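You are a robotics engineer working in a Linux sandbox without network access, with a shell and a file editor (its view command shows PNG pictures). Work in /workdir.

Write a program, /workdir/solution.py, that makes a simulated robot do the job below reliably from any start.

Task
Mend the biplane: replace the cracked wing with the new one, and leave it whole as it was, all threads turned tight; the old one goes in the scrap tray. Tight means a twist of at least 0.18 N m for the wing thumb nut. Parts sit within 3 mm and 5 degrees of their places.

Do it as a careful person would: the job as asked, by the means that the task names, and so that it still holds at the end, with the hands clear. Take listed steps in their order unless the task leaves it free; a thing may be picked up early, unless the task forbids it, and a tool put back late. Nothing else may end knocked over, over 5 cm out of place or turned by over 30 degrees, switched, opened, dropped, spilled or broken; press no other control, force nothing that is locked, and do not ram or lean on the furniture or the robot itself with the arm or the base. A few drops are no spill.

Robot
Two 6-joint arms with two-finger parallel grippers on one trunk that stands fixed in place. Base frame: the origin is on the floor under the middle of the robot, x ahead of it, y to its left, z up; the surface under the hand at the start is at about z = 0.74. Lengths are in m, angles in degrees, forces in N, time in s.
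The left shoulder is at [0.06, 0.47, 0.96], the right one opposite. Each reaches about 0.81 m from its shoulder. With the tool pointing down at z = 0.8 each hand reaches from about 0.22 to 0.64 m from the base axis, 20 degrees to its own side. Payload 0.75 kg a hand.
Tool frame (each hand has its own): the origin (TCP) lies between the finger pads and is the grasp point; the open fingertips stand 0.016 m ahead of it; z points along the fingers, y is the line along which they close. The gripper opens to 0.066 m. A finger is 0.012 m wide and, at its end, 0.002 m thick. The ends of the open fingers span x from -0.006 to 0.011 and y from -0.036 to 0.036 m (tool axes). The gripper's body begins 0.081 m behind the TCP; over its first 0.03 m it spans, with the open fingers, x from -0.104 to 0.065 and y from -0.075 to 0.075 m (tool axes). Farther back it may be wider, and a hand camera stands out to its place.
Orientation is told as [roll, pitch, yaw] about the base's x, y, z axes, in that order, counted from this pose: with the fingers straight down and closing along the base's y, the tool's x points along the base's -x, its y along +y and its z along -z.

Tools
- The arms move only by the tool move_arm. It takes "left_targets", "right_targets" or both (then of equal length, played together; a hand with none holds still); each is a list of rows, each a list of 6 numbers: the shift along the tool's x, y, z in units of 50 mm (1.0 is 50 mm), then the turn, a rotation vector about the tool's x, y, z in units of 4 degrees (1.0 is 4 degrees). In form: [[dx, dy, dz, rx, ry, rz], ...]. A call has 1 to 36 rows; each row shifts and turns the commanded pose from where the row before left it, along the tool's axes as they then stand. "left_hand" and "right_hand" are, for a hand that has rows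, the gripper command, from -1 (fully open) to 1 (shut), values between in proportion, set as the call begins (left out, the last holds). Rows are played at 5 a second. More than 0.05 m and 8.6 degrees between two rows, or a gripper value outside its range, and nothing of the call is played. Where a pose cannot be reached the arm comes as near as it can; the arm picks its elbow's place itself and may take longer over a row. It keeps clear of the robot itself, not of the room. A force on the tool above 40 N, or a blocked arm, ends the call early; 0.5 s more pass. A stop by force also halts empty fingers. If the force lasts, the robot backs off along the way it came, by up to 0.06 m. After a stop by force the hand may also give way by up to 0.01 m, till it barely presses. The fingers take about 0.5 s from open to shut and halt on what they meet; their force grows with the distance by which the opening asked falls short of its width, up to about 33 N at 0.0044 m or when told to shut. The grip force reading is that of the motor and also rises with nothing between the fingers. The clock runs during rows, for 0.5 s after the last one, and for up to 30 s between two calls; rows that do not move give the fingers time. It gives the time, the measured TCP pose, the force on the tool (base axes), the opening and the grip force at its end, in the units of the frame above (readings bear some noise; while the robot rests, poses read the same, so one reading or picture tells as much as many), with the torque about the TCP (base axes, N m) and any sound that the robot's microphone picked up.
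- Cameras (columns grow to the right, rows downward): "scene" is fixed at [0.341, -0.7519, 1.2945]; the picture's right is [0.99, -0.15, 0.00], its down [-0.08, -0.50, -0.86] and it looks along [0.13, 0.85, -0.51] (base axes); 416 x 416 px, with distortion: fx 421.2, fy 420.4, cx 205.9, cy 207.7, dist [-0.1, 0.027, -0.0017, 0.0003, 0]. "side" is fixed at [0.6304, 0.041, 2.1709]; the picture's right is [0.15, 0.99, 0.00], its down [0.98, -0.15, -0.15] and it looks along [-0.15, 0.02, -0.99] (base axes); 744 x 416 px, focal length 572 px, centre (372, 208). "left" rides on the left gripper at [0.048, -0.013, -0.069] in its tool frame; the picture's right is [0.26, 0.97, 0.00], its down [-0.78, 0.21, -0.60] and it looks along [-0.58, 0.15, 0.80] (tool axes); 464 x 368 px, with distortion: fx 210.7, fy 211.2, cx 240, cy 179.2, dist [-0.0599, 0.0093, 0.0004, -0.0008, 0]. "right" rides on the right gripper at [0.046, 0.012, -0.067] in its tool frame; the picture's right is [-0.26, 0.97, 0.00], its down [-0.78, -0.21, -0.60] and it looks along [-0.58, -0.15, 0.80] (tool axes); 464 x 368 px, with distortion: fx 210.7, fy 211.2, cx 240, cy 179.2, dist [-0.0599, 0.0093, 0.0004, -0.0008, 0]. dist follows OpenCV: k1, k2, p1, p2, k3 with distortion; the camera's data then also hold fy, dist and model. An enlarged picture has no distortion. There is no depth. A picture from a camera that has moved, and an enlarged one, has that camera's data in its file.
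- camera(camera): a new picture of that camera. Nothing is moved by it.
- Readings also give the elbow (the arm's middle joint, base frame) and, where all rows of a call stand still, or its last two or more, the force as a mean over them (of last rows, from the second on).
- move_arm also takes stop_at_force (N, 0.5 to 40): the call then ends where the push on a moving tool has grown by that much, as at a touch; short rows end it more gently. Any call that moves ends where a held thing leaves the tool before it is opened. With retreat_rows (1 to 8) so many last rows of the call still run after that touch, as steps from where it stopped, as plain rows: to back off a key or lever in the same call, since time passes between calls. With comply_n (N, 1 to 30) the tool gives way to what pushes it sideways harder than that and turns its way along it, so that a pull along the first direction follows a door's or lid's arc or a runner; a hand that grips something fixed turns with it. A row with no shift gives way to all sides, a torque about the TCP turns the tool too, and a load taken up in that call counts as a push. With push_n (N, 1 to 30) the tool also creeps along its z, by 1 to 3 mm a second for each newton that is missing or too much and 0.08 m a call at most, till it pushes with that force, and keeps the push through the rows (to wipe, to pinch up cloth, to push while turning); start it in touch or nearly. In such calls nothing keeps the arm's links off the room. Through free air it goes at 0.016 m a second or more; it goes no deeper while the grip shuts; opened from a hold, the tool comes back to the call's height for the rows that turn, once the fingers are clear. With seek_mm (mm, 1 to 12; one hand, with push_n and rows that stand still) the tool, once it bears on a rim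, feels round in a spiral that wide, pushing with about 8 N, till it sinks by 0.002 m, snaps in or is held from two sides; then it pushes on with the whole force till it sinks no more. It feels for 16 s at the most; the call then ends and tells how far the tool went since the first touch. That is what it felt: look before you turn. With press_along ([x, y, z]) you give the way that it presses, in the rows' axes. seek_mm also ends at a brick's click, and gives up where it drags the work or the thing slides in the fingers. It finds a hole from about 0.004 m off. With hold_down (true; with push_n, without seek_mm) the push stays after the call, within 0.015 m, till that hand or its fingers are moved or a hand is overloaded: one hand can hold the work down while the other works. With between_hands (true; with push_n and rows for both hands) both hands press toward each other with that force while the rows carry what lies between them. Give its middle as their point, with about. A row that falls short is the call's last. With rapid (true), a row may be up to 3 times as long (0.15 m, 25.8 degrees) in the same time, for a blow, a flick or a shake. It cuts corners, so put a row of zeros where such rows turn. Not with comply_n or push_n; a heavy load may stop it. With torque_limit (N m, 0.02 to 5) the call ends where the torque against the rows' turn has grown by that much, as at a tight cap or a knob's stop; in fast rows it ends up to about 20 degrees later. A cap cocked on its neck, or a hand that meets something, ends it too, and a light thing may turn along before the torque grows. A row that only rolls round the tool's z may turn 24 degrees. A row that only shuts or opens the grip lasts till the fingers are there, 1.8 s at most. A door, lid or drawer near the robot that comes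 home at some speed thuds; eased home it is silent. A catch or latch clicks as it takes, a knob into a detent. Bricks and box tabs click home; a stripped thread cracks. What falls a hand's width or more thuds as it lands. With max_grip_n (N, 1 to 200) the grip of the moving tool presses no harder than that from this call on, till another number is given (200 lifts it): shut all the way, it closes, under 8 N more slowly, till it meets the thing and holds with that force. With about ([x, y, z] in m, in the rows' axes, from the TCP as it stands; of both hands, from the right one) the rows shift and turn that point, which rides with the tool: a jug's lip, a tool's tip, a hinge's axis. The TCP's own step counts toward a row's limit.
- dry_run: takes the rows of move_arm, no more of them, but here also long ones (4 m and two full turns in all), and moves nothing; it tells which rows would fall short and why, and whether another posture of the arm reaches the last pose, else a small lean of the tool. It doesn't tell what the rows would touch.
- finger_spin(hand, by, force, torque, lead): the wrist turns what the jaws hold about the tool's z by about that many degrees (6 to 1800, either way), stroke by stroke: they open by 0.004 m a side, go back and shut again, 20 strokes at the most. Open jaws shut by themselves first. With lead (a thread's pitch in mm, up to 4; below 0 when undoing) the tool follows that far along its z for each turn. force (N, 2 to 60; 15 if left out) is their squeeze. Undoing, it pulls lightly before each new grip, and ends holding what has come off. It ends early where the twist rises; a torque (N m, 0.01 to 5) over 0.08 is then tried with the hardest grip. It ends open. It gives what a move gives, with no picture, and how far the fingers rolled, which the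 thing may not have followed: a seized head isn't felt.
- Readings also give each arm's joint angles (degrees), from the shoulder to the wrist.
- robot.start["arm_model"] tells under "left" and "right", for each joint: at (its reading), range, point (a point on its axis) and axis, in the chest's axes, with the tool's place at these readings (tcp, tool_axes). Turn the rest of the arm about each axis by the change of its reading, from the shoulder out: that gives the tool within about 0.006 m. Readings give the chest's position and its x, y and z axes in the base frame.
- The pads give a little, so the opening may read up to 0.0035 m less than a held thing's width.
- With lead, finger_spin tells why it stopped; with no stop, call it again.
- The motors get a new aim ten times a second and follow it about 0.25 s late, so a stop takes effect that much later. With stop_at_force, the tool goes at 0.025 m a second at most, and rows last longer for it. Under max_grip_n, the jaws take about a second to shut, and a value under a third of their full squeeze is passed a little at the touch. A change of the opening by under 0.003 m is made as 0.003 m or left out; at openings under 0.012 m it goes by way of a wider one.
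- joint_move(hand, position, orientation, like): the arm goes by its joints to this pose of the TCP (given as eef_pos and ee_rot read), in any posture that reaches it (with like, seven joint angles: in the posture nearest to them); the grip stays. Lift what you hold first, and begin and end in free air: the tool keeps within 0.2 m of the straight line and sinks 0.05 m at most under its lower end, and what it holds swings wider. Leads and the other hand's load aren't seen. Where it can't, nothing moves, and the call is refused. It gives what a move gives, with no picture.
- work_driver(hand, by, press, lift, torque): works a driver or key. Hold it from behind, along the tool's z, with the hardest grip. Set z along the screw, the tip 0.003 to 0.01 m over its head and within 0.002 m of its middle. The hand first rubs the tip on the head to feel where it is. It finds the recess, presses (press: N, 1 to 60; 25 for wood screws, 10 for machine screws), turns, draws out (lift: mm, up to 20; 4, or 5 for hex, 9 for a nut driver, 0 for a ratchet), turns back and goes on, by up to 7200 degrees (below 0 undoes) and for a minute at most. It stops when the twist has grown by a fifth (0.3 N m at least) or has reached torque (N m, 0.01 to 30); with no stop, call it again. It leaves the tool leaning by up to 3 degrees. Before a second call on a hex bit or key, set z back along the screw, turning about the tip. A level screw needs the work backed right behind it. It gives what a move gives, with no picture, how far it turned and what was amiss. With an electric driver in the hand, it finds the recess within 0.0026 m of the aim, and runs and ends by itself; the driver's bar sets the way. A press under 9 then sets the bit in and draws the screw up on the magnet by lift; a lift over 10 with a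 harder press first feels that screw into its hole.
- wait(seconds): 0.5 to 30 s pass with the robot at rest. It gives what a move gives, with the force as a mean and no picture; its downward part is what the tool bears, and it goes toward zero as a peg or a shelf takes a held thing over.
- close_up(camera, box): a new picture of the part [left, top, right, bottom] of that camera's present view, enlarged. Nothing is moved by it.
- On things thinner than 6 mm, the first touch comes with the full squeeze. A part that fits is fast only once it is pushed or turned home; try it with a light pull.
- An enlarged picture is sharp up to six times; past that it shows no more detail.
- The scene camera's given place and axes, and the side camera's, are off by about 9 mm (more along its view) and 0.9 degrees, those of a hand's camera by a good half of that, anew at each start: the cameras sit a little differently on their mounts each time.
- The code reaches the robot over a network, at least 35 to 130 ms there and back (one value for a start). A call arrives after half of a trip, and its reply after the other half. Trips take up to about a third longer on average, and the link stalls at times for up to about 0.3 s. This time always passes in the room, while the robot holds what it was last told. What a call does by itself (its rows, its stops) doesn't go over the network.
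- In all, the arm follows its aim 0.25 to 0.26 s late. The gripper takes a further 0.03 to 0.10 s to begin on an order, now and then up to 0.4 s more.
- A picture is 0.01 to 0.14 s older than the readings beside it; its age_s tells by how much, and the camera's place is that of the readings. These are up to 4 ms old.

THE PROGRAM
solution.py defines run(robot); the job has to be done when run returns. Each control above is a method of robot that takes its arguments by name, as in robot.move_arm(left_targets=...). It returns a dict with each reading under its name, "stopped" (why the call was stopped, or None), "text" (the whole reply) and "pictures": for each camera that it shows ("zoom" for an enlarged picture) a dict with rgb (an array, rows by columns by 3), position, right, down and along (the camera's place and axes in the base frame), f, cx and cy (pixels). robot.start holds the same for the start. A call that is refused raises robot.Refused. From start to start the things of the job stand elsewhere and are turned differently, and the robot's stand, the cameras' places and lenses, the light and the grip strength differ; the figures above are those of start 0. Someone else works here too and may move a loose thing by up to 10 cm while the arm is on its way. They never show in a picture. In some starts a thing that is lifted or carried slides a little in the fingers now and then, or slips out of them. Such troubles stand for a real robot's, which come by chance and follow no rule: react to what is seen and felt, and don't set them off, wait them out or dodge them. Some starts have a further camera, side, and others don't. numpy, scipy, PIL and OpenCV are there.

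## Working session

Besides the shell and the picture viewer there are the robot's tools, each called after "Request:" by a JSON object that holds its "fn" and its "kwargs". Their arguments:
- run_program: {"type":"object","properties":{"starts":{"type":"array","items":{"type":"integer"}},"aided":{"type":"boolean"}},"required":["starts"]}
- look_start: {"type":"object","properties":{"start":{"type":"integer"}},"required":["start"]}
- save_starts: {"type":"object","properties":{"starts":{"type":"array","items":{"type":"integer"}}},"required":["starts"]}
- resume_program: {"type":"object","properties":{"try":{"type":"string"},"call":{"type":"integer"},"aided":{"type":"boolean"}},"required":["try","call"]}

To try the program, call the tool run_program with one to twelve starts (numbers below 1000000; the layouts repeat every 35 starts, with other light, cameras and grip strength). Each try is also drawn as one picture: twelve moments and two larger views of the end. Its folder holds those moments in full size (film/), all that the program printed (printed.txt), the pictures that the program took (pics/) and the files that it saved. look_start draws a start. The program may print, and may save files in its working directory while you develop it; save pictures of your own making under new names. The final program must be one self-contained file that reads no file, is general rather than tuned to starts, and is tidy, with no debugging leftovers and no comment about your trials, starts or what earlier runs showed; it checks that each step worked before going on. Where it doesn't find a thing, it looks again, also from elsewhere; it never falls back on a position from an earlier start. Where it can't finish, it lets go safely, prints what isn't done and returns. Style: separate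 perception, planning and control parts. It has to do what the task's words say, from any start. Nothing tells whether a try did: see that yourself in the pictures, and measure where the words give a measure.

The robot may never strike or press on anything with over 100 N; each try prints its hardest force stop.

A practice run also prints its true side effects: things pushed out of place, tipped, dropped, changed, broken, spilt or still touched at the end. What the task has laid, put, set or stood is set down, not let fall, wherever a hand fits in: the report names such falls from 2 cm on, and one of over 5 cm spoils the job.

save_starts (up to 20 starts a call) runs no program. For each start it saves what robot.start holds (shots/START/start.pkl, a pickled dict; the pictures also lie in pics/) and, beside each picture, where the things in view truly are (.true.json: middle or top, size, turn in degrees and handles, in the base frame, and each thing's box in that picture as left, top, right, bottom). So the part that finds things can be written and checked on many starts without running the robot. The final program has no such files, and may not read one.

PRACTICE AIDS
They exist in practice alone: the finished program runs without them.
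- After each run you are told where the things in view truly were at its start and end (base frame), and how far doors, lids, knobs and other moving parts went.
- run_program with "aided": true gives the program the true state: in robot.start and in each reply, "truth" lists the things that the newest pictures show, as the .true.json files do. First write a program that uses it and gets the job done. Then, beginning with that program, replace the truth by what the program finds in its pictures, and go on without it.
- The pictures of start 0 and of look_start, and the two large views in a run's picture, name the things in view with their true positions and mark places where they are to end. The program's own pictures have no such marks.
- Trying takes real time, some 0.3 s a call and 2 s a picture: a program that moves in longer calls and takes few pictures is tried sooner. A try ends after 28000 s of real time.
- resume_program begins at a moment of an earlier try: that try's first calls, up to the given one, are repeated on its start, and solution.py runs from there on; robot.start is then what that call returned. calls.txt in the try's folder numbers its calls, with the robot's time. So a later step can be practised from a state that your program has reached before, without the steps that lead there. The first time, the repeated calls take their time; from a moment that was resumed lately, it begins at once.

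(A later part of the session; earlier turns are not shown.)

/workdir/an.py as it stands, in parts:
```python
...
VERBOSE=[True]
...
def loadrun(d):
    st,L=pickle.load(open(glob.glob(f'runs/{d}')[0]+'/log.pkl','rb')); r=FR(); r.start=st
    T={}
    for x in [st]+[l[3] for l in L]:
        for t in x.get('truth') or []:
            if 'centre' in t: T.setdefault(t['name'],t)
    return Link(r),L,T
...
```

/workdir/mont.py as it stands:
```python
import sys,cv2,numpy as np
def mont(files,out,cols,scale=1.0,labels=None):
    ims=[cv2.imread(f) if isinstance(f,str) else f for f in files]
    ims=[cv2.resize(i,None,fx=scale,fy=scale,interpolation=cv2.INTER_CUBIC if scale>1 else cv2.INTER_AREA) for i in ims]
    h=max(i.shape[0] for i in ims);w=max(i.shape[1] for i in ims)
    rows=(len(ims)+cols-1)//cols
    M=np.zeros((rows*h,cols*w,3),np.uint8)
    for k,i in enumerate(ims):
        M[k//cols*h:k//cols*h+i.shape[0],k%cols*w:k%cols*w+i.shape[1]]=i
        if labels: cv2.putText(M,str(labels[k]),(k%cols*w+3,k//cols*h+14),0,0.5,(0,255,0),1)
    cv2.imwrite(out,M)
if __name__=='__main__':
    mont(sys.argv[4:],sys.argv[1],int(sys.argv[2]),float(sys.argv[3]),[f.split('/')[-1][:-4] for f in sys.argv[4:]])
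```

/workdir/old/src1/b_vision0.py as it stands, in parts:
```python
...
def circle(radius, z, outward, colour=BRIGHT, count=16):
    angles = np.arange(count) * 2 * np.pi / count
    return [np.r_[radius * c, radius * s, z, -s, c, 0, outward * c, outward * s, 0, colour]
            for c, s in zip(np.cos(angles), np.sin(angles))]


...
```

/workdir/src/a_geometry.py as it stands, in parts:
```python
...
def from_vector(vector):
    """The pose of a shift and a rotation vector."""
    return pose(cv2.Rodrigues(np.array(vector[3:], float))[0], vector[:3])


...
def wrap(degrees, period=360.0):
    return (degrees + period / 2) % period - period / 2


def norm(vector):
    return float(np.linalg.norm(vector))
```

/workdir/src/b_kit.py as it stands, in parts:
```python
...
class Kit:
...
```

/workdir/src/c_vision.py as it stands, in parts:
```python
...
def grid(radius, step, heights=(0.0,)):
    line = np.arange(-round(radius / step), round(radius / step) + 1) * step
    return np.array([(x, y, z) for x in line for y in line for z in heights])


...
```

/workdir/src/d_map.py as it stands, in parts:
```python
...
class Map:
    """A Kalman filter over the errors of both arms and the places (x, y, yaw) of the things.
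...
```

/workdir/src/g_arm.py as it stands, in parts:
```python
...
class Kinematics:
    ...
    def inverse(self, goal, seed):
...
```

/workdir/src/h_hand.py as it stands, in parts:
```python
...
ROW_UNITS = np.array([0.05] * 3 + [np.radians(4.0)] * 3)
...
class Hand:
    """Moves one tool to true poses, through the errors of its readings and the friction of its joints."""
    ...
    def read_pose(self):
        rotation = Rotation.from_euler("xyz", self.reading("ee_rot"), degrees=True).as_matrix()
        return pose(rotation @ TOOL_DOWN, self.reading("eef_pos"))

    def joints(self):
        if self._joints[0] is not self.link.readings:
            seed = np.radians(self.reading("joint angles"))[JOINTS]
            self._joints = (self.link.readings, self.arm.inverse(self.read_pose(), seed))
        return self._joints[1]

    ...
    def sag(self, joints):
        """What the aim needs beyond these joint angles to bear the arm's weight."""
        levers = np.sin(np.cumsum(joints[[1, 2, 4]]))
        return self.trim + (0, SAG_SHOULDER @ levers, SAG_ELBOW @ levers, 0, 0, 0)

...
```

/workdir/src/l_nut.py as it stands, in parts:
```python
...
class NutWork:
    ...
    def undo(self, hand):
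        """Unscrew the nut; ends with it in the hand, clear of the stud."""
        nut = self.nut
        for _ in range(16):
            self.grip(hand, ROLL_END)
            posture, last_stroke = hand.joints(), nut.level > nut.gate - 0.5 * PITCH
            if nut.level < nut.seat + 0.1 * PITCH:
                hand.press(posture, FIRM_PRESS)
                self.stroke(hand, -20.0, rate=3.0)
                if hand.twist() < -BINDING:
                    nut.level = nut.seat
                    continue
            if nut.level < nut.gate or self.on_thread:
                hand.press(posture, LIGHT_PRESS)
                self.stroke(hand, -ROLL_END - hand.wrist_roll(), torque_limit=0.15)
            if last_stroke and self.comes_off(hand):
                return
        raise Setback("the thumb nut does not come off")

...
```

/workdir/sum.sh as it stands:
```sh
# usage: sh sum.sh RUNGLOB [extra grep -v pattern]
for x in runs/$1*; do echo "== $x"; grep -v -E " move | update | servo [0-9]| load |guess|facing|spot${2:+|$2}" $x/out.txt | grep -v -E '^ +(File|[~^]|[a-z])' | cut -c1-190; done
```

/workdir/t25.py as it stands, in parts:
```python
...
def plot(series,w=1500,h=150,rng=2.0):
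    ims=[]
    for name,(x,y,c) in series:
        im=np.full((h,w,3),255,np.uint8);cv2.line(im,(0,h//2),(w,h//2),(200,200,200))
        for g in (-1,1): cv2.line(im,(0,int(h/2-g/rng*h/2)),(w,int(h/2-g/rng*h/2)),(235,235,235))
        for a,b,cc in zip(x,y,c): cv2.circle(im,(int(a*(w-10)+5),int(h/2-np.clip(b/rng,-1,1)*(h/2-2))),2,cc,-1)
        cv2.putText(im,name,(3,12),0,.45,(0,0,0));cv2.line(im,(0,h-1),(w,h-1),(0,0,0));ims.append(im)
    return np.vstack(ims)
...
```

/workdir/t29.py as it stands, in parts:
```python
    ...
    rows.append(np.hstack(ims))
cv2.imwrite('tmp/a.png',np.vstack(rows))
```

```bash
cd /workdir && cat t24.py; cat > t31.py <<'E'
from an import *
import sys
d=sys.argv[1];side=sys.argv[2];a,b=int(sys.argv[3]),int(sys.argv[4])
link,L,T=loadrun(d+'*');W=Map(Kit().things);h=Hand(link,W,side);K=h.arm
aim=h.aim;q0=h.joints()
for n,name,k,r,rd in L:
    if name!='move_arm' or side+'_targets' not in k: continue
    rows=np.array(k[side+'_targets'])*ROW_UNITS
    for row in rows: aim=aim@from_vector(row)
    link.readings=rd;q=h.joints()
    cut=bool(r['stopped']) or 'out of reach' in r['text']
    qa=K.inverse(aim,q);res=np.degrees(wrap(qa-q-h.sag(q),2*np.pi))
    if a<=n<=b: print(n,len(rows),[x[:6] for x in k if 'targets' not in x],'dq',np.degrees(q-q0).round(1),'res',res.round(2),'CUT' if cut else '')
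    if cut: aim=h.read_pose()
    q0=q
E
python3 t31.py 026_start49 left 1 135 | cut -c1-150
```

```text
from an import *
VERBOSE[0]=False
def replay(d,side='left'):
    link,L,T=loadrun(d);K=Kinematics(link.start,side)
    def rp(r): return pose(Rotation.from_euler("xyz",r[side+"_ee_rot"],degrees=True).as_matrix()@TOOL_DOWN,r[side+'_eef_pos'])
    def jj(r): return K.inverse(rp(r),np.radians(r[side+'_joint angles'])[JOINTS])
    aim=rp(link.start);q=jj(link.start);out=[]
    for n,name,k,r,rd in L:
        if name!='move_arm' or side+'_targets' not in k: continue
        if r['stopped']: break
        A=[]
        for row in k[side+'_targets']: aim=aim@from_vector(np.array(row)*ROW_UNITS);A.append(aim)
        q1=jj(r);out.append(dict(n=n,q0=q,q1=q1,aims=A,qa=K.inverse(aim,q1),r=r,k=k));q=q1
    return K,out
if __name__=='__main__':
  for d in sorted(glob.glob('runs/023*')):
    K,O=replay(d[5:])
    O=[o for o in O if len(o['aims'])>4 and abs(o['k']['left_targets'][0][5])<4]
    E=np.degrees([o['qa']-o['q1'] for o in O]);D=np.degrees([o['q1']-o['q0'] for o in O])
    print(d[-7:],len(O))
    for j in range(6): print('  j',j,'up %.2f±%.2f'%(E[D[:,j]>1,j].mean(),E[D[:,j]>1,j].std()),'down %.2f±%.2f'%(E[D[:,j]<-1,j].mean(),E[D[:,j]<-1,j].std()),end='')
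    print()
1 4 [] dq [ 0.2 -0.4 -6.3  0.   6.6  0.2] res [-0.15  0.05 -0.34 -0.    0.29 -0.25] 
2 6 [] dq [ -9.7 -14.7  13.4  -0.    0.5  -9.8] res [-0.54 -0.07  0.03  0.1   0.13 -0.43] 
12 15 [] dq [ 55.7  40.5 -46.9   6.7  11.   56.8] res [-0.05 -0.36  0.85  0.25 -0.7   0.14] 
14 7 [] dq [  8.1  -8.2  14.6 -26.1 -20.2   8. ] res [ 0.3  -0.25  0.22 -0.39 -0.17  0.42] 
16 15 [] dq [-64.7 -45.3  43.7  19.8 -11.4 -65.7] res [ 0.38  0.08  0.32 -0.26 -0.28  0.43] 
18 7 [] dq [  0.1  14.7 -12.2  -0.4  28.    0.1] res [ 0.26 -0.37  0.12  0.14 -0.13  0.28] 
20 15 [] dq [ 19.5  70.8 -77.5   0.   -1.4   0.6] res [-0.   -0.89  0.91  0.1  -0.45 -0.27] 
22 6 [] dq [ 0.1 -9.8 -1.  -0.2 10.8 -0.5] res [ 0.03  0.67 -1.85  0.05  0.85 -0.02] 
23 9 [] dq [ 13.5 -38.9  59.2   3.2 -22.8   0.2] res [ 0.15 -0.91  1.28  0.04 -0.53 -0.05] 
25 24 [] dq [  -0.4   10.4    9.5   -0.2  -18.4 -162. ] res [ 0.02 -0.47  0.3   0.12 -0.25  0.03] 
27 4 [] dq [-0.2  3.1  3.9  0.3 -7.5 -3.2] res [ 0.06 -0.58  0.67  0.05 -0.14  0.07] 
29 5 [] dq [-0.1  2.5  2.2  0.  -4.3  3. ] res [ 0.17 -0.7   0.41  0.06 -0.17  0.07] 
30 2 [] dq [ 0.2 -0.1  0.1 -0.1 -0.2  0.4] res [-0.17 -0.26  0.2   0.08  0.06 -0.4 ] 
31 2 [] dq [-0.1 -0.1 -0.1  0.   0.3 -0.1] res [ 0.06 -0.27  0.37 -0.03 -0.4   0.07] 
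32 1 ['left_h'] dq [ 0.1 -0.1  0.2  0.  -0.3  0. ] res [-0.01 -0.2   0.18 -0.08 -0.07  0.04] 
33 3 [] dq [ 0.  -0.   0.1 -0.  -0.1 -0.1] res [-0.    0.78  0.9   0.03 -0.01  0.13] 
34 7 [] dq [-0. -0.  0. -0.  0. 20.] res [ 0.03  0.79  0.9   0.05 -0.05  0.12] 
35 3 [] dq [ 0. -0.  0. -0.  0.  0.] res [ 0.    0.33  0.6   0.07 -0.07  0.1 ] 
36 13 ['torque'] dq [  0.1  -0.1   0.    0.   -0.1 303.5] res [-0.08  0.46  0.56  0.1  -0.01  0.58] 
37 3 [] dq [-0.  -0.   0.   0.1  0.   0.6] res [ 0.03 -0.33  0.29 -0.1  -0.16 -0.03] 
38 1 ['left_h'] dq [ 0.  -0.   0.  -0.   0.1 -0.1] res [ 0.02 -0.33  0.29 -0.06 -0.26  0.04] 
39 14 [] dq [  -0.1   -0.     0.1   -0.1   -0.  -323.5] res [ 0.09 -0.29  0.21 -0.04 -0.22 -0.46] 
41 2 [] dq [ 0.   0.  -0.1 -0.1  0.5 -0. ] res [-0.   -0.37  0.4   0.08 -0.68  0.03] 
42 2 [] dq [-0.  -0.  -0.1  0.  -0.1 -0.1] res [ 0.03 -0.33  0.39 -0.03 -0.05  0.06] 
43 1 ['left_h'] dq [ 0.1 -0.  -0.  -0.   0.   0.1] res [-0.02 -0.31  0.4  -0.03 -0.06  0.  ] 
44 3 [] dq [ 0.   0.1  0.  -0.  -0.2 -0. ] res [-0.05  0.21  0.69  0.04  0.    0.04] 
45 14 ['torque'] dq [  0.   -0.1   0.1   0.   -0.1 323.3] res [-0.06  0.36  0.6   0.04  0.08  0.3 ] 
46 3 [] dq [ 0.   0.  -0.1 -0.1  0.1  0.5] res [-0.04 -0.38  0.37  0.05 -0.27 -0.17] 
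47 1 ['left_h'] dq [ 0. -0.  0. -0.  0.  0.] res [-0.05 -0.36  0.36  0.05 -0.28 -0.18] 
48 14 [] dq [  -0.1    0.     0.2   -0.    -0.2 -323.7] res [ 0.11 -0.36  0.16  0.03 -0.04 -0.62] 
50 2 [] dq [-0.1 -0.   0.  -0.   0.3 -0.2] res [ 0.09 -0.31  0.29  0.04 -0.41  0.16] 
51 2 [] dq [ 0.1 -0.  -0.3  0.1  0.2  0.2] res [-0.08 -0.32  0.61 -0.06 -0.36 -0.15] 
52 1 ['left_h'] dq [ 0.1 -0.   0.1 -0.3 -0.1 -0.1] res [-0.14 -0.28  0.52  0.2  -0.28 -0.06] 
53 3 [] dq [-0.  -0.1  0.2  0.  -0.3  0. ] res [ 0.03  0.34  0.54 -0.04  0.16 -0.1 ] 
54 14 ['torque'] dq [  0.   -0.1   0.   -0.   -0.  323.1] res [-0.03  0.42  0.5   0.04  0.18  0.32] 
55 3 [] dq [ 0.  -0.   0.  -0.  -0.   0.4] res [-0.01 -0.34  0.3   0.01 -0.15 -0.09] 
56 1 ['left_h'] dq [-0.   0.  -0.   0.1  0.  -0.2] res [ 0.04 -0.34  0.3  -0.11 -0.19  0.12] 
57 14 [] dq [  -0.1   -0.     0.2   -0.3   -0.  -323.2] res [ 0.14 -0.32  0.13  0.15 -0.15 -0.39] 
59 2 [] dq [ 0.  -0.1 -0.3 -0.   0.6 -0.1] res [-0.03 -0.3   0.61  0.04 -0.74  0.12] 
60 2 [] dq [-0.   0.1 -0.3  0.1  0.1  0.1] res [ 0.   -0.41  0.6  -0.07 -0.26 -0.06] 
61 2 [] dq [-0.1 -0.   0.2 -0.  -0.2 -0.1] res [ 0.1  -0.32  0.12  0.03  0.08  0.09] 
62 2 [] dq [ 0. -0.  0. -0. -0.  0.] res [-0.04 -0.33  0.25  0.   -0.13 -0.04] 
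63 2 [] dq [0. 0. 0. 0. 0. 0.] res [-0.05 -0.4   0.28 -0.04 -0.18 -0.03] 
64 1 ['left_h'] dq [ 0.1  0.  -0.   0.1 -0.  -0.1] res [-0.1  -0.41  0.31 -0.15 -0.17  0.08] 
65 3 [] dq [ 0.1  0.   0.  -0.  -0.2 -0. ] res [-0.06  0.23  0.67  0.03  0.01  0.11] 
66 14 ['torque'] dq [ -0.1  -0.1  -0.    0.2   0.1 322.8] res [-0.01  0.29  0.68 -0.08 -0.1   0.93] 
67 3 [] dq [ 0.  -0.1  0.1  0.  -0.1  0.4] res [-0.03 -0.26  0.16 -0.03 -0.    0.52] 
68 1 ['left_h'] dq [-0.2  0.  -0.   0.1  0.  -0.1] res [ 0.19 -0.27  0.17 -0.14 -0.02  0.6 ] 
69 14 [] dq [   0.1   -0.     0.1   -0.4    0.1 -322.5] res [ 0.12 -0.27  0.07  0.21 -0.08 -0.37] 
71 2 [] dq [-0.1  0.  -0.2  0.   0.3 -0.4] res [ 0.06 -0.37  0.53 -0.04 -0.47  0.37] 
72 2 [] dq [-0.1  0.   0.   0.  -0.  -0. ] res [ 0.12 -0.36  0.29 -0.   -0.13  0.02] 
73 2 [] dq [ 0. -0.  0. -0.  0.  0.] res [-0.02 -0.32  0.27  0.   -0.15 -0.02] 
74 2 [] dq [-0.1 -0.   0.3  0.1 -0.  -0.2] res [ 0.14 -0.33  0.03 -0.09 -0.1   0.19] 
75 3 [] dq [ 0.   0.1 -0.1  0.7  0.2 -0.8] res [ 0.2  -0.22 -0.11 -0.11 -0.17  0.42] 
76 2 [] dq [ 0.  -0.   0.1 -0.1  0.1 -0. ] res [-0.03 -0.32  0.21  0.07 -0.22  0.02] 
77 3 [] dq [-0.  -0.  -0.2  0.  -0.  -0.1] res [ 0.2  -0.18 -0.01 -0.07 -0.22  0.49] 
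78 2 [] dq [ 0.1 -0.   0.2  0.  -0.2  0.1] res [-0.09 -0.34  0.11 -0.01  0.02 -0.08] 
79 1 ['left_h'] dq [-0.   0.1 -0.   0.1  0.2 -0.5] res [-0.06 -0.4   0.14 -0.09 -0.16  0.38] 
80 3 [] dq [ 0.2 -0.1  0.2 -0.1 -0.3  0.4] res [-0.15  0.32  0.51  0.07  0.18  0.01] 
81 14 ['torque'] dq [ -0.3  -0.2   0.2  -0.1   0.5 323.7] res [ 0.18  0.48  0.27  0.16 -0.28  0.72] 
82 3 [] dq [-0.  -0.  -0.   0.1  0.1 -0.1] res [ 0.04 -0.34  0.32 -0.11 -0.22  0.82] 
83 1 ['left_h'] dq [-0.2 -0.   0.  -0.  -0.   0. ] res [ 0.2  -0.3   0.27 -0.11 -0.22  0.78] 
84 14 [] dq [   0.    -0.     0.1   -0.     0.1 -322.5] res [ 0.2  -0.29  0.22 -0.11 -0.27  0.14] 
86 2 [] dq [ 0.  -0.   0.1  0.   0.2 -0.1] res [-0.01 -0.36  0.23 -0.   -0.4   0.08] 
87 3 [] dq [ 0.  -0.9  0.4 -0.2 -1.2 -0.9] res [ 0.24  0.23 -0.21  0.07  0.26  0.47] 
88 2 [] dq [-0.2  0.   0.4  0.1  0.  -0.4] res [ 0.16 -0.37 -0.08 -0.06 -0.18  0.38] 
89 3 [] dq [ 0.1  0.2 -0.4  0.2  0.3  0.2] res [ 0.32  0.02 -0.2  -0.16 -0.11  0.65] 
90 2 [] dq [-0.1 -0.  -0.3 -0.   0.2 -0.3] res [ 0.11 -0.35  0.61  0.04 -0.39  0.27] 
91 2 [] dq [-0.3  0.3  0.2  0.1 -0.3 -0.7] res [ 0.26 -0.68  0.14 -0.1   0.11  0.73] 
92 3 [] dq [ 0.1 -0.  -0.1 -0.  -0.   0.6] res [ 0.63 -0.25 -0.   -0.17 -0.06  1.07] 
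93 2 [] dq [ 0.1  0.  -0.1 -0.   0.   0.1] res [-0.11 -0.4   0.39  0.   -0.19 -0.11] 
94 1 ['left_h'] dq [ 0.  -0.   0.1  0.1 -0.1 -0.4] res [-0.16 -0.38  0.33 -0.12 -0.14  0.31] 
95 3 [] dq [ 0.1 -0.   0.1 -0.1 -0.3  0. ] res [-0.12  0.31  0.56  0.07  0.13  0.27] 
96 14 ['torque'] dq [ -0.    0.   -0.    0.    0.3 324.6] res [-0.11  0.29  0.58  0.07 -0.15  0.82] 
97 3 [] dq [ 0.  -0.  -0.  -0.   0.   0.2] res [-0.   -0.33  0.31  0.   -0.17  0.62] 
98 1 ['left_h'] dq [-0.3 -0.   0.   0.1  0.  -0. ] res [ 0.27 -0.33  0.28 -0.11 -0.18  0.66] 
99 14 [] dq [   0.    -0.1    0.1   -0.2   -0.1 -322.8] res [ 0.25 -0.27  0.22  0.05 -0.1  -0.07] 
101 2 [] dq [-0.1  0.  -0.1 -0.   0.3 -0.3] res [ 0.14 -0.39  0.43  0.04 -0.48  0.31] 
102 2 [] dq [-0.1 -0.2  0.  -0.   0.2 -0. ] res [ 0.15 -0.16  0.27  0.01 -0.32  0.03] 
103 3 [] dq [ 0.2 -0.2  0.3 -0.1 -0.4 -0.8] res [ 0.43 -0.25  0.09 -0.03 -0.16  0.42] 
104 2 [] dq [-0.1  0.  -0.1  0.   0.1 -0.3] res [ 0.08 -0.37  0.4  -0.   -0.24  0.28] 
105 3 [] dq [-0. -0. -0. -0.  0. -0.] res [ 0.52 -0.24  0.19 -0.03 -0.28  0.7 ] 
106 3 [] dq [ 0.  -0.  -0.1  0.1 -0.  -0. ] res [ 0.52 -0.23  0.25 -0.1  -0.24  0.75] 
107 2 [] dq [-0.   0.  -0.  -0.1  0.1  0. ] res [ 0.   -0.37  0.32  0.08 -0.29 -0.05] 
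108 2 [] dq [-0.2 -0.   0.   0.  -0.  -0.2] res [ 0.19 -0.33  0.26 -0.   -0.15  0.19] 
109 1 ['left_h'] dq [ 0.1 -0.  -0.  -0.1  0.2 -0.2] res [ 0.12 -0.29  0.28  0.07 -0.33  0.37] 
110 3 [] dq [ 0.1 -0.1  0.2 -0.1 -0.4  0.1] res [-0.07  0.31  0.48  0.07  0.21  0.27] 
111 14 ['torque'] dq [ -0.1   0.    0.    0.3   0.2 324.2] res [ 0.05  0.3   0.45 -0.22  0.04  1.04] 
112 3 [] dq [-0.  -0.  -0.  -0.  -0.   0.5] res [ 0.   -0.35  0.31  0.01 -0.14  0.53] 
113 1 ['left_h'] dq [-0.2  0.  -0.   0.1  0.  -0.1] res [ 0.2  -0.37  0.35 -0.11 -0.19  0.59] 
114 14 [] dq [  -0.    -0.1    0.2   -0.1    0.1 -323. ] res [ 0.25 -0.28  0.19  0.01 -0.28 -0.02] 
116 2 [] dq [ 0.  -0.   0.  -0.  -0.1 -0.3] res [-0.01 -0.32  0.27  0.03 -0.07  0.28] 
117 2 [] dq [ 0.  0. -0. -0.  0.  0.] res [-0.05 -0.37  0.32  0.   -0.16 -0.05] 
118 1 ['left_h'] dq [ 0.1 -0.  -0.   0.1  0.  -0.1] res [-0.14 -0.35  0.34 -0.11 -0.16  0.02] 
119 3 [] dq [-0.   0.   0.   0.  -0.1 -0.1] res [ 0.01  0.24  0.65 -0.   -0.1   0.13] 
120 14 ['torque'] dq [ -0.1  -0.    0.    0.2  -0.1 323. ] res [ 0.12  0.26  0.61 -0.2   0.02  0.87] 
121 3 [] dq [-0.  -0.   0.   0.1  0.   0.4] res [ 0.02 -0.32  0.29 -0.11 -0.18  0.45] 
122 7 [] dq [-0.3 -2.1 -0.9 -0.   2.8 -0.3] res [ 0.26  0.12 -0.01  0.02 -0.15  0.32] 
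124 4 [] dq [-0.2 -4.  -3.3  0.   7.4 -0.5] res [ 0.21  0.09 -0.28 -0.05 -0.03  0.57] 
125 14 [] dq [ -37.2    4.8   -6.8   -1.1    2.7 -120.4] res [ 0.04 -0.7   0.91  0.13 -0.51  0.03] 
126 8 [] dq [ -0.1  15.2   9.5  -0.  -24.6  -0. ] res [ 0.1  -0.09  0.38  0.04 -0.81  0.25] 
128 6 [] dq [ 0.1  2.   0.6 -1.1 -3.1  6. ] res [ 0.28 -0.17  0.21  0.39 -0.49  0.16] 
129 1 ['left_h'] dq [ 0.   0.  -0.1 -0.   0.1  0. ] res [ 0.27 -0.19  0.29  0.4  -0.54  0.15] 
130 4 [] dq [-0.5 -5.3 -0.8  0.1  6.1 -0.6] res [ 0.47 -0.42  0.48  0.02 -0.44  0.42] 
131 1 ['left_h'] dq [-0.  -0.   0.  -0.  -0.2 -0. ] res [ 0.48 -0.41  0.46  0.02 -0.29  0.43] 
133 7 [] dq [ -0.1 -12.3  -8.1   0.1  20.3  -0.8] res [ 0.11 -0.48  0.08  0.18  0.17  0.28] 
134 11 [] dq [ 36.3   0.5  -1.1   1.3   1.  -13.6] res [ 0.15 -0.09 -0.33  0.02 -0.05  0.34] 
```

```bash
cd /workdir && cat > t32.py <<'E'
from an import *
import sys
VERBOSE[0]=False
import matplotlib;matplotlib.use('Agg');import matplotlib.pyplot as plt
ds=sorted(glob.glob('runs/'+sys.argv[1]+'*'));side=sys.argv[2]
fig,ax=plt.subplots(len(ds),1,figsize=(14,2.3*len(ds)),squeeze=False)
for d,a in zip(ds,ax[:,0]):
    link,L,T=loadrun(d[5:]);W=Map(Kit().things);h=Hand(link,W,side);K=h.arm
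    aim=h.aim;R=[];tq=[];cuts=[]
    for n,name,k,r,rd in L:
        if name!='move_arm' or side+'_targets' not in k: continue
        rows=np.array(k[side+'_targets'])*ROW_UNITS
        for row in rows: aim=aim@from_vector(row)
        link.readings=rd;q=h.joints()
        cut=bool(r['stopped']) or 'out of reach' in r['text']
        qa=K.inverse(aim,q);res=np.degrees(wrap(qa-q-h.sag(q),2*np.pi))
        if len(rows)>2 and norm(rows[:,:3].sum(0))>.004 and not cut: R.append((n,*res))
        if 'torque_limit' in k: tq.append(n)
        if cut: aim=h.read_pose();cuts.append(n)
    R=np.array(R)
    for j,c in((0,'b'),(5,'g'),(3,'c')): a.plot(R[:,0],R[:,j+1],c+'.-',lw=.5)
    for n in tq: a.axvline(n,color='y')
    for n in cuts: a.axvline(n,color='r')
    a.set_ylim(-2,2);a.grid();a.set_title(d)
plt.tight_layout();plt.savefig('tmp/a.png',dpi=75)
E
python3 t32.py 026 left
```

```text
Traceback (most recent call last):
  File "/workdir/t32.py", line 4, in <module>
    import matplotlib;matplotlib.use('Agg');import matplotlib.pyplot as plt
    ^^^^^^^^^^^^^^^^^
ModuleNotFoundError: No module named 'matplotlib'
```

View /workdir/tmp/a.png

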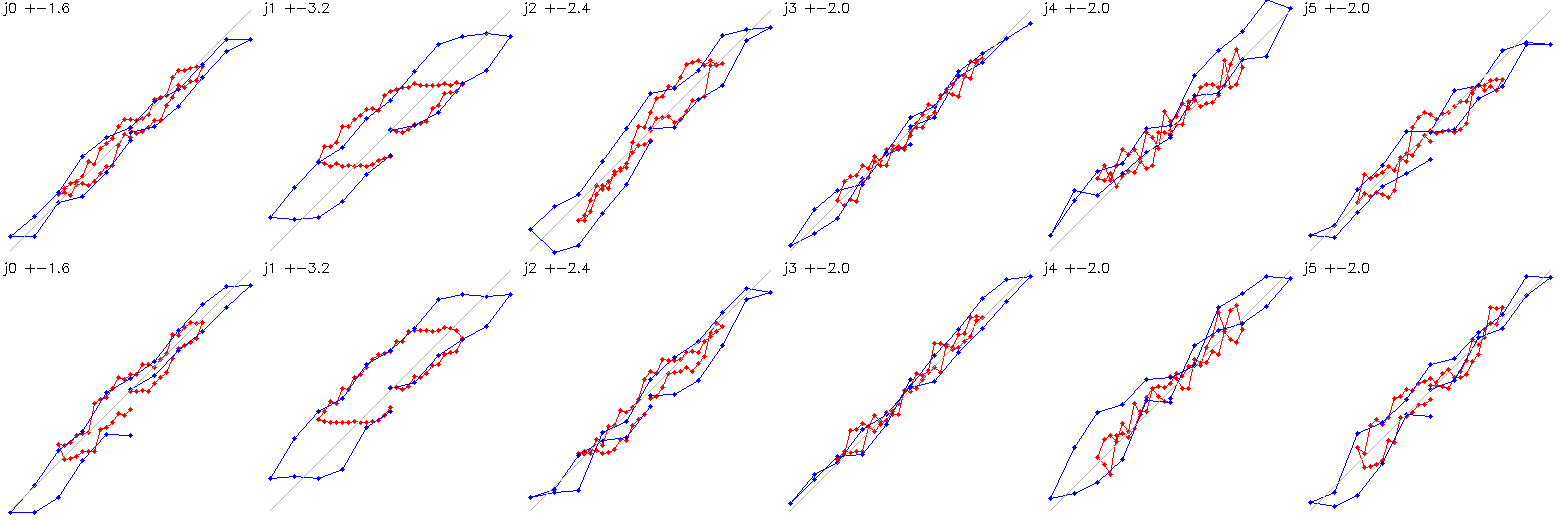

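```bash
cd /workdir && cat > t32.py <<'E'
from an import *
import sys
VERBOSE[0]=False
ds=sorted(glob.glob('runs/'+sys.argv[1]+'*'));side=sys.argv[2];ims=[]
for d in ds:
    link,L,T=loadrun(d[5:]);W=Map(Kit().things);h=Hand(link,W,side);K=h.arm
    aim=h.aim;R=[];im=np.full((160,1200,3),255,np.uint8);X=lambda n:int(n*1190/len(L));Y=lambda v:int(80-v*50)
    for v in(-1,-.5,0,.5,1): cv2.line(im,(0,Y(v)),(1200,Y(v)),(0,0,0) if v==0 else (220,220,220))
    for n,name,k,r,rd in L:
        if name!='move_arm' or side+'_targets' not in k: continue
        rows=np.array(k[side+'_targets'])*ROW_UNITS
        for row in rows: aim=aim@from_vector(row)
        link.readings=rd;q=h.joints()
        cut=bool(r['stopped']) or 'out of reach' in r['text']
        qa=K.inverse(aim,q);res=np.degrees(wrap(qa-q-h.sag(q),2*np.pi))
        if 'torque_limit' in k: cv2.line(im,(X(n),0),(X(n),160),(0,220,220))
        if cut: aim=h.read_pose();cv2.line(im,(X(n),0),(X(n),160),(0,0,255))
        if len(rows)>2 and abs(rows[:,5].sum())<1 and not cut:
            for j,c in((0,(255,0,0)),(5,(0,160,0))): cv2.circle(im,(X(n),Y(res[j])),2,c,-1)
    cv2.putText(im,d[5:]+' n=%d'%len(L),(5,14),0,.5,(0,0,0));ims.append(im)
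cv2.imwrite('tmp/a.png',np.vstack(ims))
E
python3 t32.py 026 left
```

```text
(no output)
```

View /workdir/tmp/a.png

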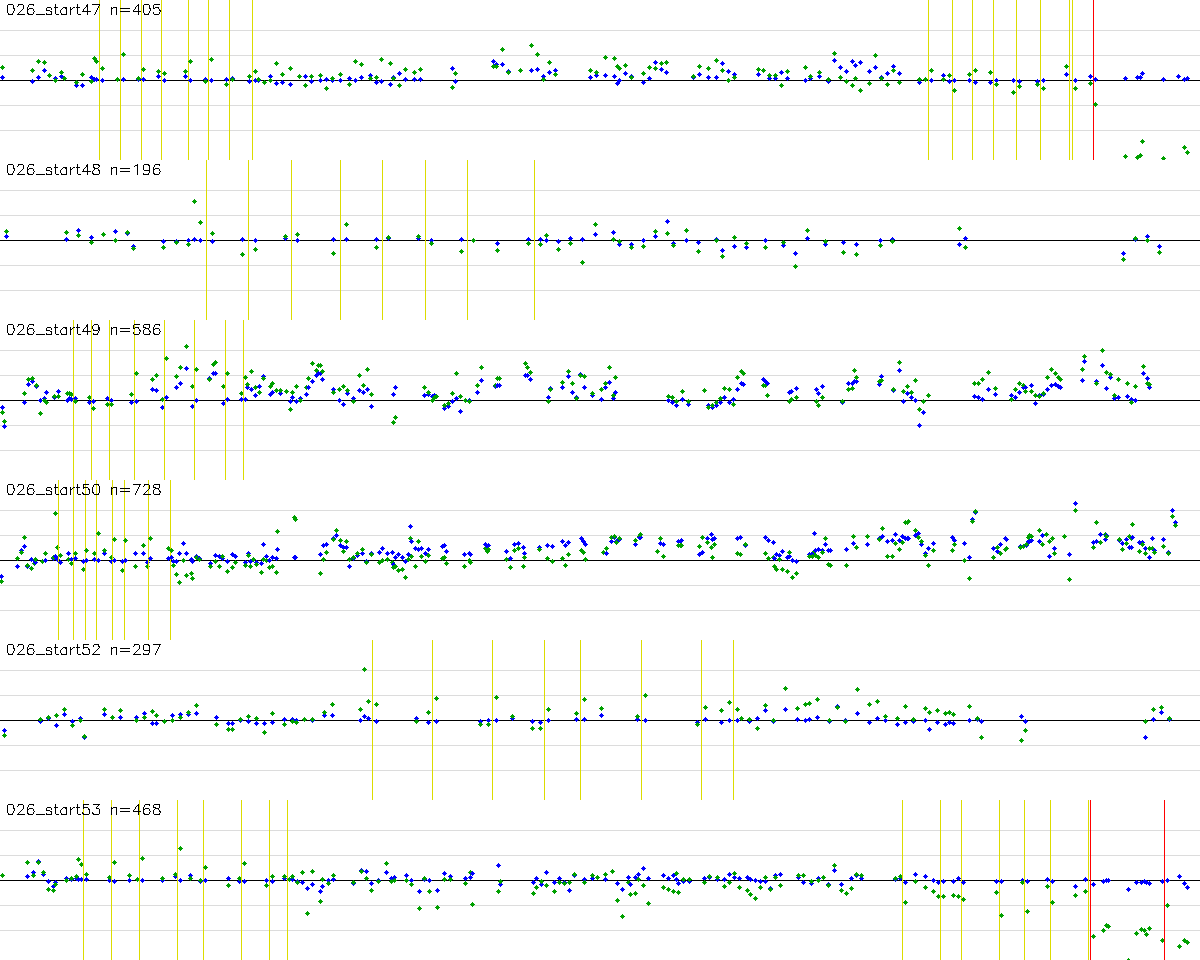

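```bash
cd /workdir && sh sum.sh 026_start50 "stroke|no sight" | awk '$1>=180' | head -70; sh sum.sh 026_start52 "stroke" | tail -32
```

```text
== runs/026_start50
192 ===== 6 put on the new wing t 330.8
206 servo FAILED 6 2 [-1.34 -2.63  0.47] [ 0.13  0.11 -0.05]
220 lined up 1 [-0.18 -0.31 -0.81] [ 0.44  0.39 -0.03]
221 PROBE hover new wing off [-0.8  0.2] z [0.864, 0.872] yaw 0.0 tilt 1 plane [0.459, 0.139, 0.799] -170.0 0
223 dip new wing 0 1.2 off [-0.75 -0.46] pivot 1.2 [2.1, -2.9, 4.2]
225 dip new wing 0 2.9 off [-0.43 -0.33] pivot 1.2 [1.3, -1.0, 4.2]
226 PROBE blocked new wing off [ 0.  -0.9] z [0.855, 0.861] yaw 0.0 tilt 0 plane [0.459, 0.139, 0.799] -170.0 0
230 lined up 1 [ 0.17 -0.18 -0.32] [ 0.46 -0.16 -0.  ]
231 PROBE hover new wing off [0.2 0.1] z [0.863, 0.869] yaw 0.0 tilt 0 plane [0.459, 0.139, 0.799] -170.0 0
233 dip new wing 1 3.4 off [ 0.4  -0.77] pivot 1.2 [-0.4, 1.2, 2.9]
235 seat new wing -0.4 [3.6, -3.5, -0.3]
239 PROBE released new wing off [-0.4  0.1] z [0.798, 0.804] yaw 0.0 tilt 0 plane [0.459, 0.141, 0.799] -169.0 0
239 ===== 7 put on the cabin t 384.1
269 servo FAILED 12 3 [ 4.   -1.33  4.24] [ 0.12 -0.58 -0.19]
282 servo FAILED 12 3 [4.6  0.59 2.44] [-0.05 -0.6  -0.18]
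295 servo FAILED 12 3 [ 6.28 -1.05  3.97] [ 0.07 -0.7  -0.29]
308 servo FAILED 12 3 [ 3.28 -0.56  2.21] [-0.35 -0.97 -0.76]
308 lined up 3 [ 4.22 -4.1   4.06] [-0.02 -0.57 -0.76]
309 PROBE hover cabin off [ 1.5 -2.5] z [0.859, 0.895] yaw 0.0 tilt 1 plane [0.46, 0.142, 0.799] -168.0 0
311 dip cabin 0 -0.1 off [ 0.93 -3.13] pivot 0.4 [-2.8, 2.4, 9.5]
313 dip cabin 0 -0.0 off [ 0.83 -3.04] pivot 0.4 [0.3, -1.8, 11.6]
314 PROBE blocked cabin off [ 1.3 -3.5] z [0.857, 0.894] yaw 1.0 tilt 1 plane [0.46, 0.142, 0.799] -168.0 0
328 servo FAILED 12 3 [ 1.44 -2.51  0.31] [ 0.02 -0.72 -1.11]
341 servo FAILED 12 3 [ 0.26 -1.99  1.78] [ 0.02 -0.58 -0.72]
354 servo FAILED 12 3 [ 3.69 -0.98  3.75] [ 0.06 -0.92 -0.53]
367 servo FAILED 12 3 [ 2.74 -6.47  3.9 ] [ 0.52 -1.17 -0.94]
367 lined up 3 [ 2.14 -3.05  3.66] [ 0.85 -0.77 -0.94]
368 PROBE hover cabin off [-3.4 -6.6] z [0.857, 0.894] yaw 1.0 tilt 1 plane [0.46, 0.142, 0.799] -168.0 0
370 dip cabin 1 -0.4 off [-3.79 -5.7 ] pivot 0.4 [-0.5, 0.0, 10.6]
372 dip cabin 1 -0.4 off [-3.87 -5.66] pivot 0.3 [-0.9, 0.0, 10.7]
373 PROBE blocked cabin off [-3.4 -6.6] z [0.857, 0.894] yaw 1.0 tilt 2 plane [0.46, 0.142, 0.799] -168.0 0
387 servo FAILED 12 3 [  3.17 -15.85   2.14] [ 0.07 -0.93 -0.76]
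400 servo FAILED 12 3 [  8.85 -11.32   2.28] [ 0.   -2.14 -1.1 ]
413 servo FAILED 12 3 [  5.3  -12.44   4.39] [-0.21 -1.38 -0.98]
426 servo FAILED 12 3 [ 9.84 -9.38  3.53] [ 0.6  -2.25 -1.58]
426 lined up 3 [ -3.62 -13.12   4.46] [ 0.93 -1.84 -1.59]
427 PROBE hover cabin off [ -0.8 -13.3] z [0.857, 0.895] yaw 1.0 tilt 2 plane [0.46, 0.142, 0.799] -168.0 0
429 dip cabin 2 0.2 off [ -0.12 -13.37] pivot 0.2 [3.7, -2.6, 11.9]
431 dip cabin 2 0.3 off [ -0.4  -13.21] pivot 0.0 [2.7, -3.3, 12.8]
432 PROBE blocked cabin off [ -0.8 -13.3] z [0.856, 0.894] yaw 1.0 tilt 2 plane [0.46, 0.142, 0.799] -168.0 0
436 RESYNC [ 1.08 -4.58  3.61 -0.29 -0.65 -0.42]
446 servo FAILED 12 3 [-0.69 -0.08  0.52] [0.39 0.25 0.2 ]
449 lined up 2 [-0.46  0.19  0.93] [0.62 0.71 0.41]
450 PROBE hover cabin off [-1.   0.1] z [0.86, 0.897] yaw -1.0 tilt 1 plane [0.46, 0.142, 0.799] -168.0 0
452 dip cabin 3 -0.2 off [-1.92  1.47] pivot 0.4 [-4.7, 3.6, 4.6]
454 dip cabin 3 -0.0 off [-2.59  2.12] pivot 0.3 [-7.2, 7.3, 5.5]
455 PROBE blocked cabin off [-1.8  1.3] z [0.857, 0.894] yaw -1.0 tilt 1 plane [0.46, 0.142, 0.799] -168.0 0
466 lined up 1 [0.3  0.28 0.02] [0.44 0.53 0.43]
467 PROBE hover cabin off [0.2 0.8] z [0.861, 0.898] yaw -1.0 tilt 1 plane [0.46, 0.142, 0.799] -168.0 0
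469 dip cabin 4 -0.1 off [-0.43  2.4 ] pivot 0.5 [-3.8, 3.0, 6.9]
471 dip cabin 4 -0.2 off [-0.72  2.99] pivot 0.5 [-6.9, 4.8, 7.0]
472 PROBE blocked cabin off [-0.6  2. ] z [0.857, 0.894] yaw -1.0 tilt 1 plane [0.46, 0.142, 0.799] -168.0 0
472 SETBACK the cabin does not go on [0. 0. 0.]
493 servo FAILED 6 0 [-3.99  0.06 -3.61] [-0.04  0.6  -0.04]
516 servo FAILED 12 3 [-1.71  4.58  0.07] [0.86 0.7  0.65]
529 servo FAILED 12 3 [-1.62  2.24  1.3 ] [0.83 0.56 0.83]
536 lined up 3 [-0.05  0.34 -0.1 ] [1.09 0.31 0.56]
537 PROBE hover cabin off [-0.  -0.1] z [0.863, 0.9] yaw -1.0 tilt 1 plane [0.46, 0.142, 0.799] -168.0 0
539 dip cabin 5 3.1 off [-0.33  0.55] pivot 0.6 [1.1, 0.0, 4.0]
541 seat cabin 1.4 [2.6, -1.1, 1.1]
545 PROBE released cabin off [-0.  -0.1] z [0.804, 0.84] yaw -1.0 tilt 0 plane [0.46, 0.142, 0.799] -168.0 0
545 ===== 8 put on the upper wing t 678.2
558 servo FAILED 6 3 [-4.61  5.11  0.08] [1.83 0.46 1.04]
581 servo FAILED 12 1 [-0.97  0.1   1.41] [0.48 0.1  0.4 ]
582 SETBACK the biplane is not where it was last seen [431.81 157.08 798.  ]
606 SETBACK the biplane is nowhere to be seen [0. 0. 0.]
622 FOUND biplane [432.1  157.36 798.  ] -171 0 truth [[0.46, 0.142, 0.799], -168.0, 0, [0.74, 0.857]]
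634 servo FAILED 6 3 [-9.76  6.99 -2.67] [1.52 1.   2.1 ]
643 SETBACK the biplane is not where it was last seen [432.3  157.05 798.  ]
48 no sight thumb nut 24 0.21
55 servo FAILED 6 1 [-2.55 -1.   -7.9 ] [ 0.98  0.8  -0.14]
61 no sight upper wing 65 0.29
61 no sight biplane 13 0.07
61 no sight thumb nut 13 0.15
61 SETBACK the biplane is not where it was last seen [391.43  33.58 798.  ]
63 FOUND biplane [413.32   5.75 798.  ] -142 0 truth [[0.428, -0.029, 0.799], -143.0, 0, [0.74, 0.857]]
65 no sight thumb nut 19 0.17
67 no sight thumb nut 11 0.19
77 no sight thumb nut 22 0.34
77 ===== 2 take off the thumb nut t 149.2
80 no sight biplane 43 0.0
105 servo FAILED 8 1 [ 1.82 -0.81  2.58] [-0.16 -0.04  0.06]
120 servo FAILED 8 1 [-2.17 -0.23 -0.65] [-0.02  0.15 -0.05]
157 servo FAILED 8 1 [-0.83 -0.3   1.16] [ 0.03 -0.21  0.12]
172 servo FAILED 8 0 [-2.19 -0.9  -2.91] [ 0.18  0.38 -0.27]
186 rise of upper wing 137 -0.18731959026563327
195 ===== 3 take off the upper wing t 321.4
213 ===== 4 take off the cabin t 350.6
230 ===== 5 put the cracked wing in the scrap tray t 378.3
248 handover 169 0.83 [-15.11  -7.07  12.69  -3.95   0.25   0.42]
250 handover 181 0.97 [-0.3   1.74  0.8   0.13  0.62  0.26]
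259 SETBACK the scrap tray is not where it was last seen [ 491.39 -305.79  762.  ]
264 no sight biplane 22 0.35
297 SETBACK the scrap tray is nowhere to be seen [0. 0. 0.]
297 SETBACK there is no room on the table for the cracked wing [0. 0. 0.]
297 SETBACK there is no room on the table for the cracked wing [0. 0. 0.]
297 SETBACK there is no room on the table for the cracked wing [0. 0. 0.]
297 SETBACK there is no room on the table for the cracked wing [0. 0. 0.]
297 Traceback (most recent call last):
<run_path>.Setback: there is no room on the table for the cracked wing
```

```bash
cd /workdir && sh sum.sh 026_start47 "no sight" | awk '$1>=160'; sh sum.sh 026_start53 "no sight" | awk '$1>=160'
```

```text
== runs/026_start47
165 ===== 6 put on the new wing t 307.9
179 servo FAILED 6 1 [ 0.29 -3.28  0.96] [-0.11  0.05  0.56]
199 lined up 1 [-0.1  -0.33 -0.34] [ 0.04 -0.03  0.2 ]
200 PROBE hover new wing off [0.1 1.4] z [0.863, 0.87] yaw 0.0 tilt 0 plane [0.459, 0.129, 0.799] -144.0 0
202 dip new wing 0 4.1 off [-0.61 -0.39] pivot 0.6 [0.9, -1.4, 3.3]
204 seat new wing 1.1 [-3.8, 3.5, -0.5]
208 PROBE released new wing off [ 0.3 -0.8] z [0.798, 0.804] yaw 0.0 tilt 0 plane [0.455, 0.132, 0.799] -145.0 0
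208 ===== 7 put on the cabin t 358.6
234 lined up 1 [-0.48 -0.07 -1.  ] [0.28 0.22 0.3 ]
235 PROBE hover cabin off [-0.7  1.2] z [0.864, 0.901] yaw 0.0 tilt 0 plane [0.455, 0.132, 0.799] -145.0 0
237 dip cabin 0 4.3 off [-0.73 -0.27] pivot 0.6 [-1.3, 1.7, 1.1]
239 seat cabin -0.0 [1.6, -2.6, 2.6]
243 PROBE released cabin off [0.1 0.6] z [0.804, 0.84] yaw -1.0 tilt 0 plane [0.455, 0.132, 0.799] -145.0 0
243 ===== 8 put on the upper wing t 399.6
256 servo FAILED 6 0 [-2.01 -1.71 -0.8 ] [-0.23  0.32  0.04]
272 lined up 1 [ 0.13 -0.31  0.01] [0.34 0.29 0.26]
273 PROBE hover upper wing off [0.1 0.6] z [0.821, 0.87] yaw -1.0 tilt 0 plane [0.455, 0.132, 0.799] -145.0 0
275 dip upper wing 0 5.7 off [-0.24 -1.61] pivot 0.4 [-5.3, 5.8, 1.4]
277 seat upper wing 0.0 [0.7, -1.6, 2.2]
281 PROBE released upper wing off [-0.5 -0.2] z [0.798, 0.846] yaw 0.0 tilt 0 plane [0.455, 0.132, 0.799] -145.0 0
281 ===== 9 put on and tighten the thumb nut t 441.7
294 servo FAILED 6 3 [-0.24 -4.36 -0.13] [-0.24  0.15 -0.39]
311 lined up 1 [ 0.15 -0.47 -0.03] [ 0.2   0.52 -0.21]
312 PROBE hover thumb nut off [-0.5 -0.2] z [0.862, 0.876] yaw -30.0 tilt 2 plane [0.455, 0.132, 0.799] -145.0 0
314 dip thumb nut 0 4.7 off [-0.8  -1.56] pivot 1.0 [-5.7, 4.2, 1.1]
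316 stroke 83 0.8648 0.086 [4.5, -5.0, 8.4] 0.8698
324 stroke 324 0.8639 0.043 [3.7, -3.1, 9.6] 0.8684
331 stroke 323 0.863 0.066 [1.0, -2.4, 8.2] 0.8676
338 stroke 323 0.8621 0.078 [4.4, -3.5, 7.9] 0.8668
346 stroke 323 0.8612 0.079 [2.2, -2.4, 9.6] 0.8662
354 stroke 323 0.8603 0.045 [1.1, -2.2, 9.1] 0.8648
365 stroke 323 0.8594 0.058 [1.8, -2.2, 6.9] 0.8642
372 CUT stopped in row 32 (left hand): the torque grew by the amount asked; the commanded pose is now the measured one
372 stroke 148 0.859 -0.164 [-4.8, 3.7, -0.2] 0.8639
381 draw up 10.5 [0.14 0.22 0.24 0.24 0.28 0.15 0.24 0.22] [-3.5, 2.7, 2.0] 32.8 0.8636
388 RESYNC [-3.38  1.54 -4.71  0.32  0.62 -0.55]
394 servo FAILED 8 3 [-0.28  0.03 -1.27] [0.3  0.15 0.13]
400 draw up 13.5 [0.26 0.24 0.3  0.38] [1.2, -2.5, 6.6] 33.3 0.8653
403 ===== 10 put the plane back in its place t 620.2
== runs/026_start53
160 servo FAILED 6 2 [-2.16 -1.   -2.26] [ 0.22  0.24 -0.07]
171 ===== 5 put the cracked wing in the scrap tray t 280.6
189 handover 178 0.93 [-0.1  -6.63  3.08 -1.62 -1.16 -2.1 ]
191 handover 181 0.97 [-1.81  0.31 -0.27  0.01  0.2   0.15]
207 ===== 6 put on the new wing t 342.1
231 lined up 1 [-0.29 -0.19 -0.48] [ 0.34  0.4  -0.05]
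232 PROBE hover new wing off [-1.5  1. ] z [0.862, 0.871] yaw 0.0 tilt 1 plane [0.404, 0.027, 0.799] -150.0 0
234 dip new wing 0 3.8 off [0.29 0.94] pivot 0.5 [-2.4, 2.4, 2.9]
236 seat new wing 1.4 [-1.8, 0.8, -0.1]
240 PROBE released new wing off [-0.1 -0.5] z [0.798, 0.804] yaw 0.0 tilt 0 plane [0.405, 0.031, 0.799] -148.0 0
240 ===== 7 put on the cabin t 382.5
246 SETBACK the cabin is not where it was last seen [390.61 477.76 776.  ]
249 enter cabin [392.36 539.24 772.21] 3.1 askew False on stud False
249 FOUND cabin [391.16 539.17 776.  ] 159 0 truth [[0.405, 0.542, 0.758], 161.0, 0, [0.74, 0.776]]
275 lined up 1 [-0.17  0.07  0.96] [-0.12  0.45  0.09]
276 PROBE hover cabin off [1.  1.2] z [0.861, 0.897] yaw 0.0 tilt 0 plane [0.405, 0.031, 0.799] -148.0 0
278 dip cabin 0 5.8 off [-0.33 -0.56] pivot 0.3 [-4.6, 5.9, 0.1]
280 seat cabin -0.4 [4.7, -7.6, 5.3]
284 PROBE released cabin off [0.4 0.3] z [0.804, 0.84] yaw 0.0 tilt 0 plane [0.405, 0.031, 0.799] -148.0 0
284 ===== 8 put on the upper wing t 433.2
297 servo FAILED 6 3 [ 2.11 -0.26  2.3 ] [-0.15 -0.21 -0.31]
312 lined up 1 [0.4  0.32 0.32] [-0.16  0.22 -0.25]
313 PROBE hover upper wing off [1.  1.2] z [0.818, 0.867] yaw 0.0 tilt 0 plane [0.405, 0.031, 0.799] -148.0 0
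315 dip upper wing 0 5.3 off [ 0.48 -0.92] pivot 0.3 [-5.6, 5.7, 0.8]
317 seat upper wing 0.4 [-2.6, 3.2, 0.1]
321 PROBE released upper wing off [-0.4  0.8] z [0.798, 0.846] yaw 0.0 tilt 0 plane [0.405, 0.031, 0.799] -148.0 0
321 ===== 9 put on and tighten the thumb nut t 473.8
350 lined up 1 [-0.2   0.18  0.25] [ 0.13  0.11 -0.07]
351 PROBE hover thumb nut off [0.1 1.7] z [0.862, 0.875] yaw 61.0 tilt 0 plane [0.405, 0.031, 0.799] -148.0 0
353 dip thumb nut 0 5.0 off [-0.13 -0.02] pivot 0.9 [-1.5, 2.5, 3.0]
355 stroke 244 0.8643 -0.037 [-4.6, 5.8, 7.9] 0.8669
367 servo FAILED 8 3 [-2.16 -0.11 -3.24] [ 0.26  0.28 -0.18]
370 stroke 324 0.8634 0.017 [-3.4, 4.3, 8.6] 0.8709
378 stroke 323 0.8625 0.042 [-3.0, 2.0, 7.1] 0.8662
390 servo FAILED 8 0 [-0.79 -0.16  1.41] [0.23 0.41 0.16]
393 stroke 323 0.8616 0.026 [-4.8, 5.8, 7.9] 0.8647
403 stroke 323 0.8607 -0.009 [-4.4, 6.0, 8.5] 0.8648
413 stroke 323 0.8598 0.008 [-5.1, 4.9, 8.6] 0.864
429 CUT stopped in row 28 (left hand): the torque grew by the amount asked; the commanded pose is now the measured one
429 stroke 316 0.859 -0.128 [-3.3, 3.4, 0.4] 0.8634
441 servo FAILED 8 3 [-11.54   0.22 -14.53] [ 3.72  2.82 -1.81]
443 SETBACK the fingers did not close on the thumb nut [0. 0. 0.]
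451 RESYNC [-1.59  2.56 -8.25  1.08  0.86 -0.29]
455 servo FAILED 6 3 [ 1.64  0.52 -0.26] [-0.36 -0.38  0.14]
458 CUT stopped in row 3 (left hand): the torque grew by the amount asked; the commanded pose is now the measured one
458 stroke 4 0.859 -0.221 [-2.4, 3.3, -0.2] 0.8645
463 draw up 10.5 [0.2  0.25 0.29 0.31] [6.6, -9.1, 7.6] 31.4 0.8644
466 ===== 10 put the plane back in its place t 676.3
```

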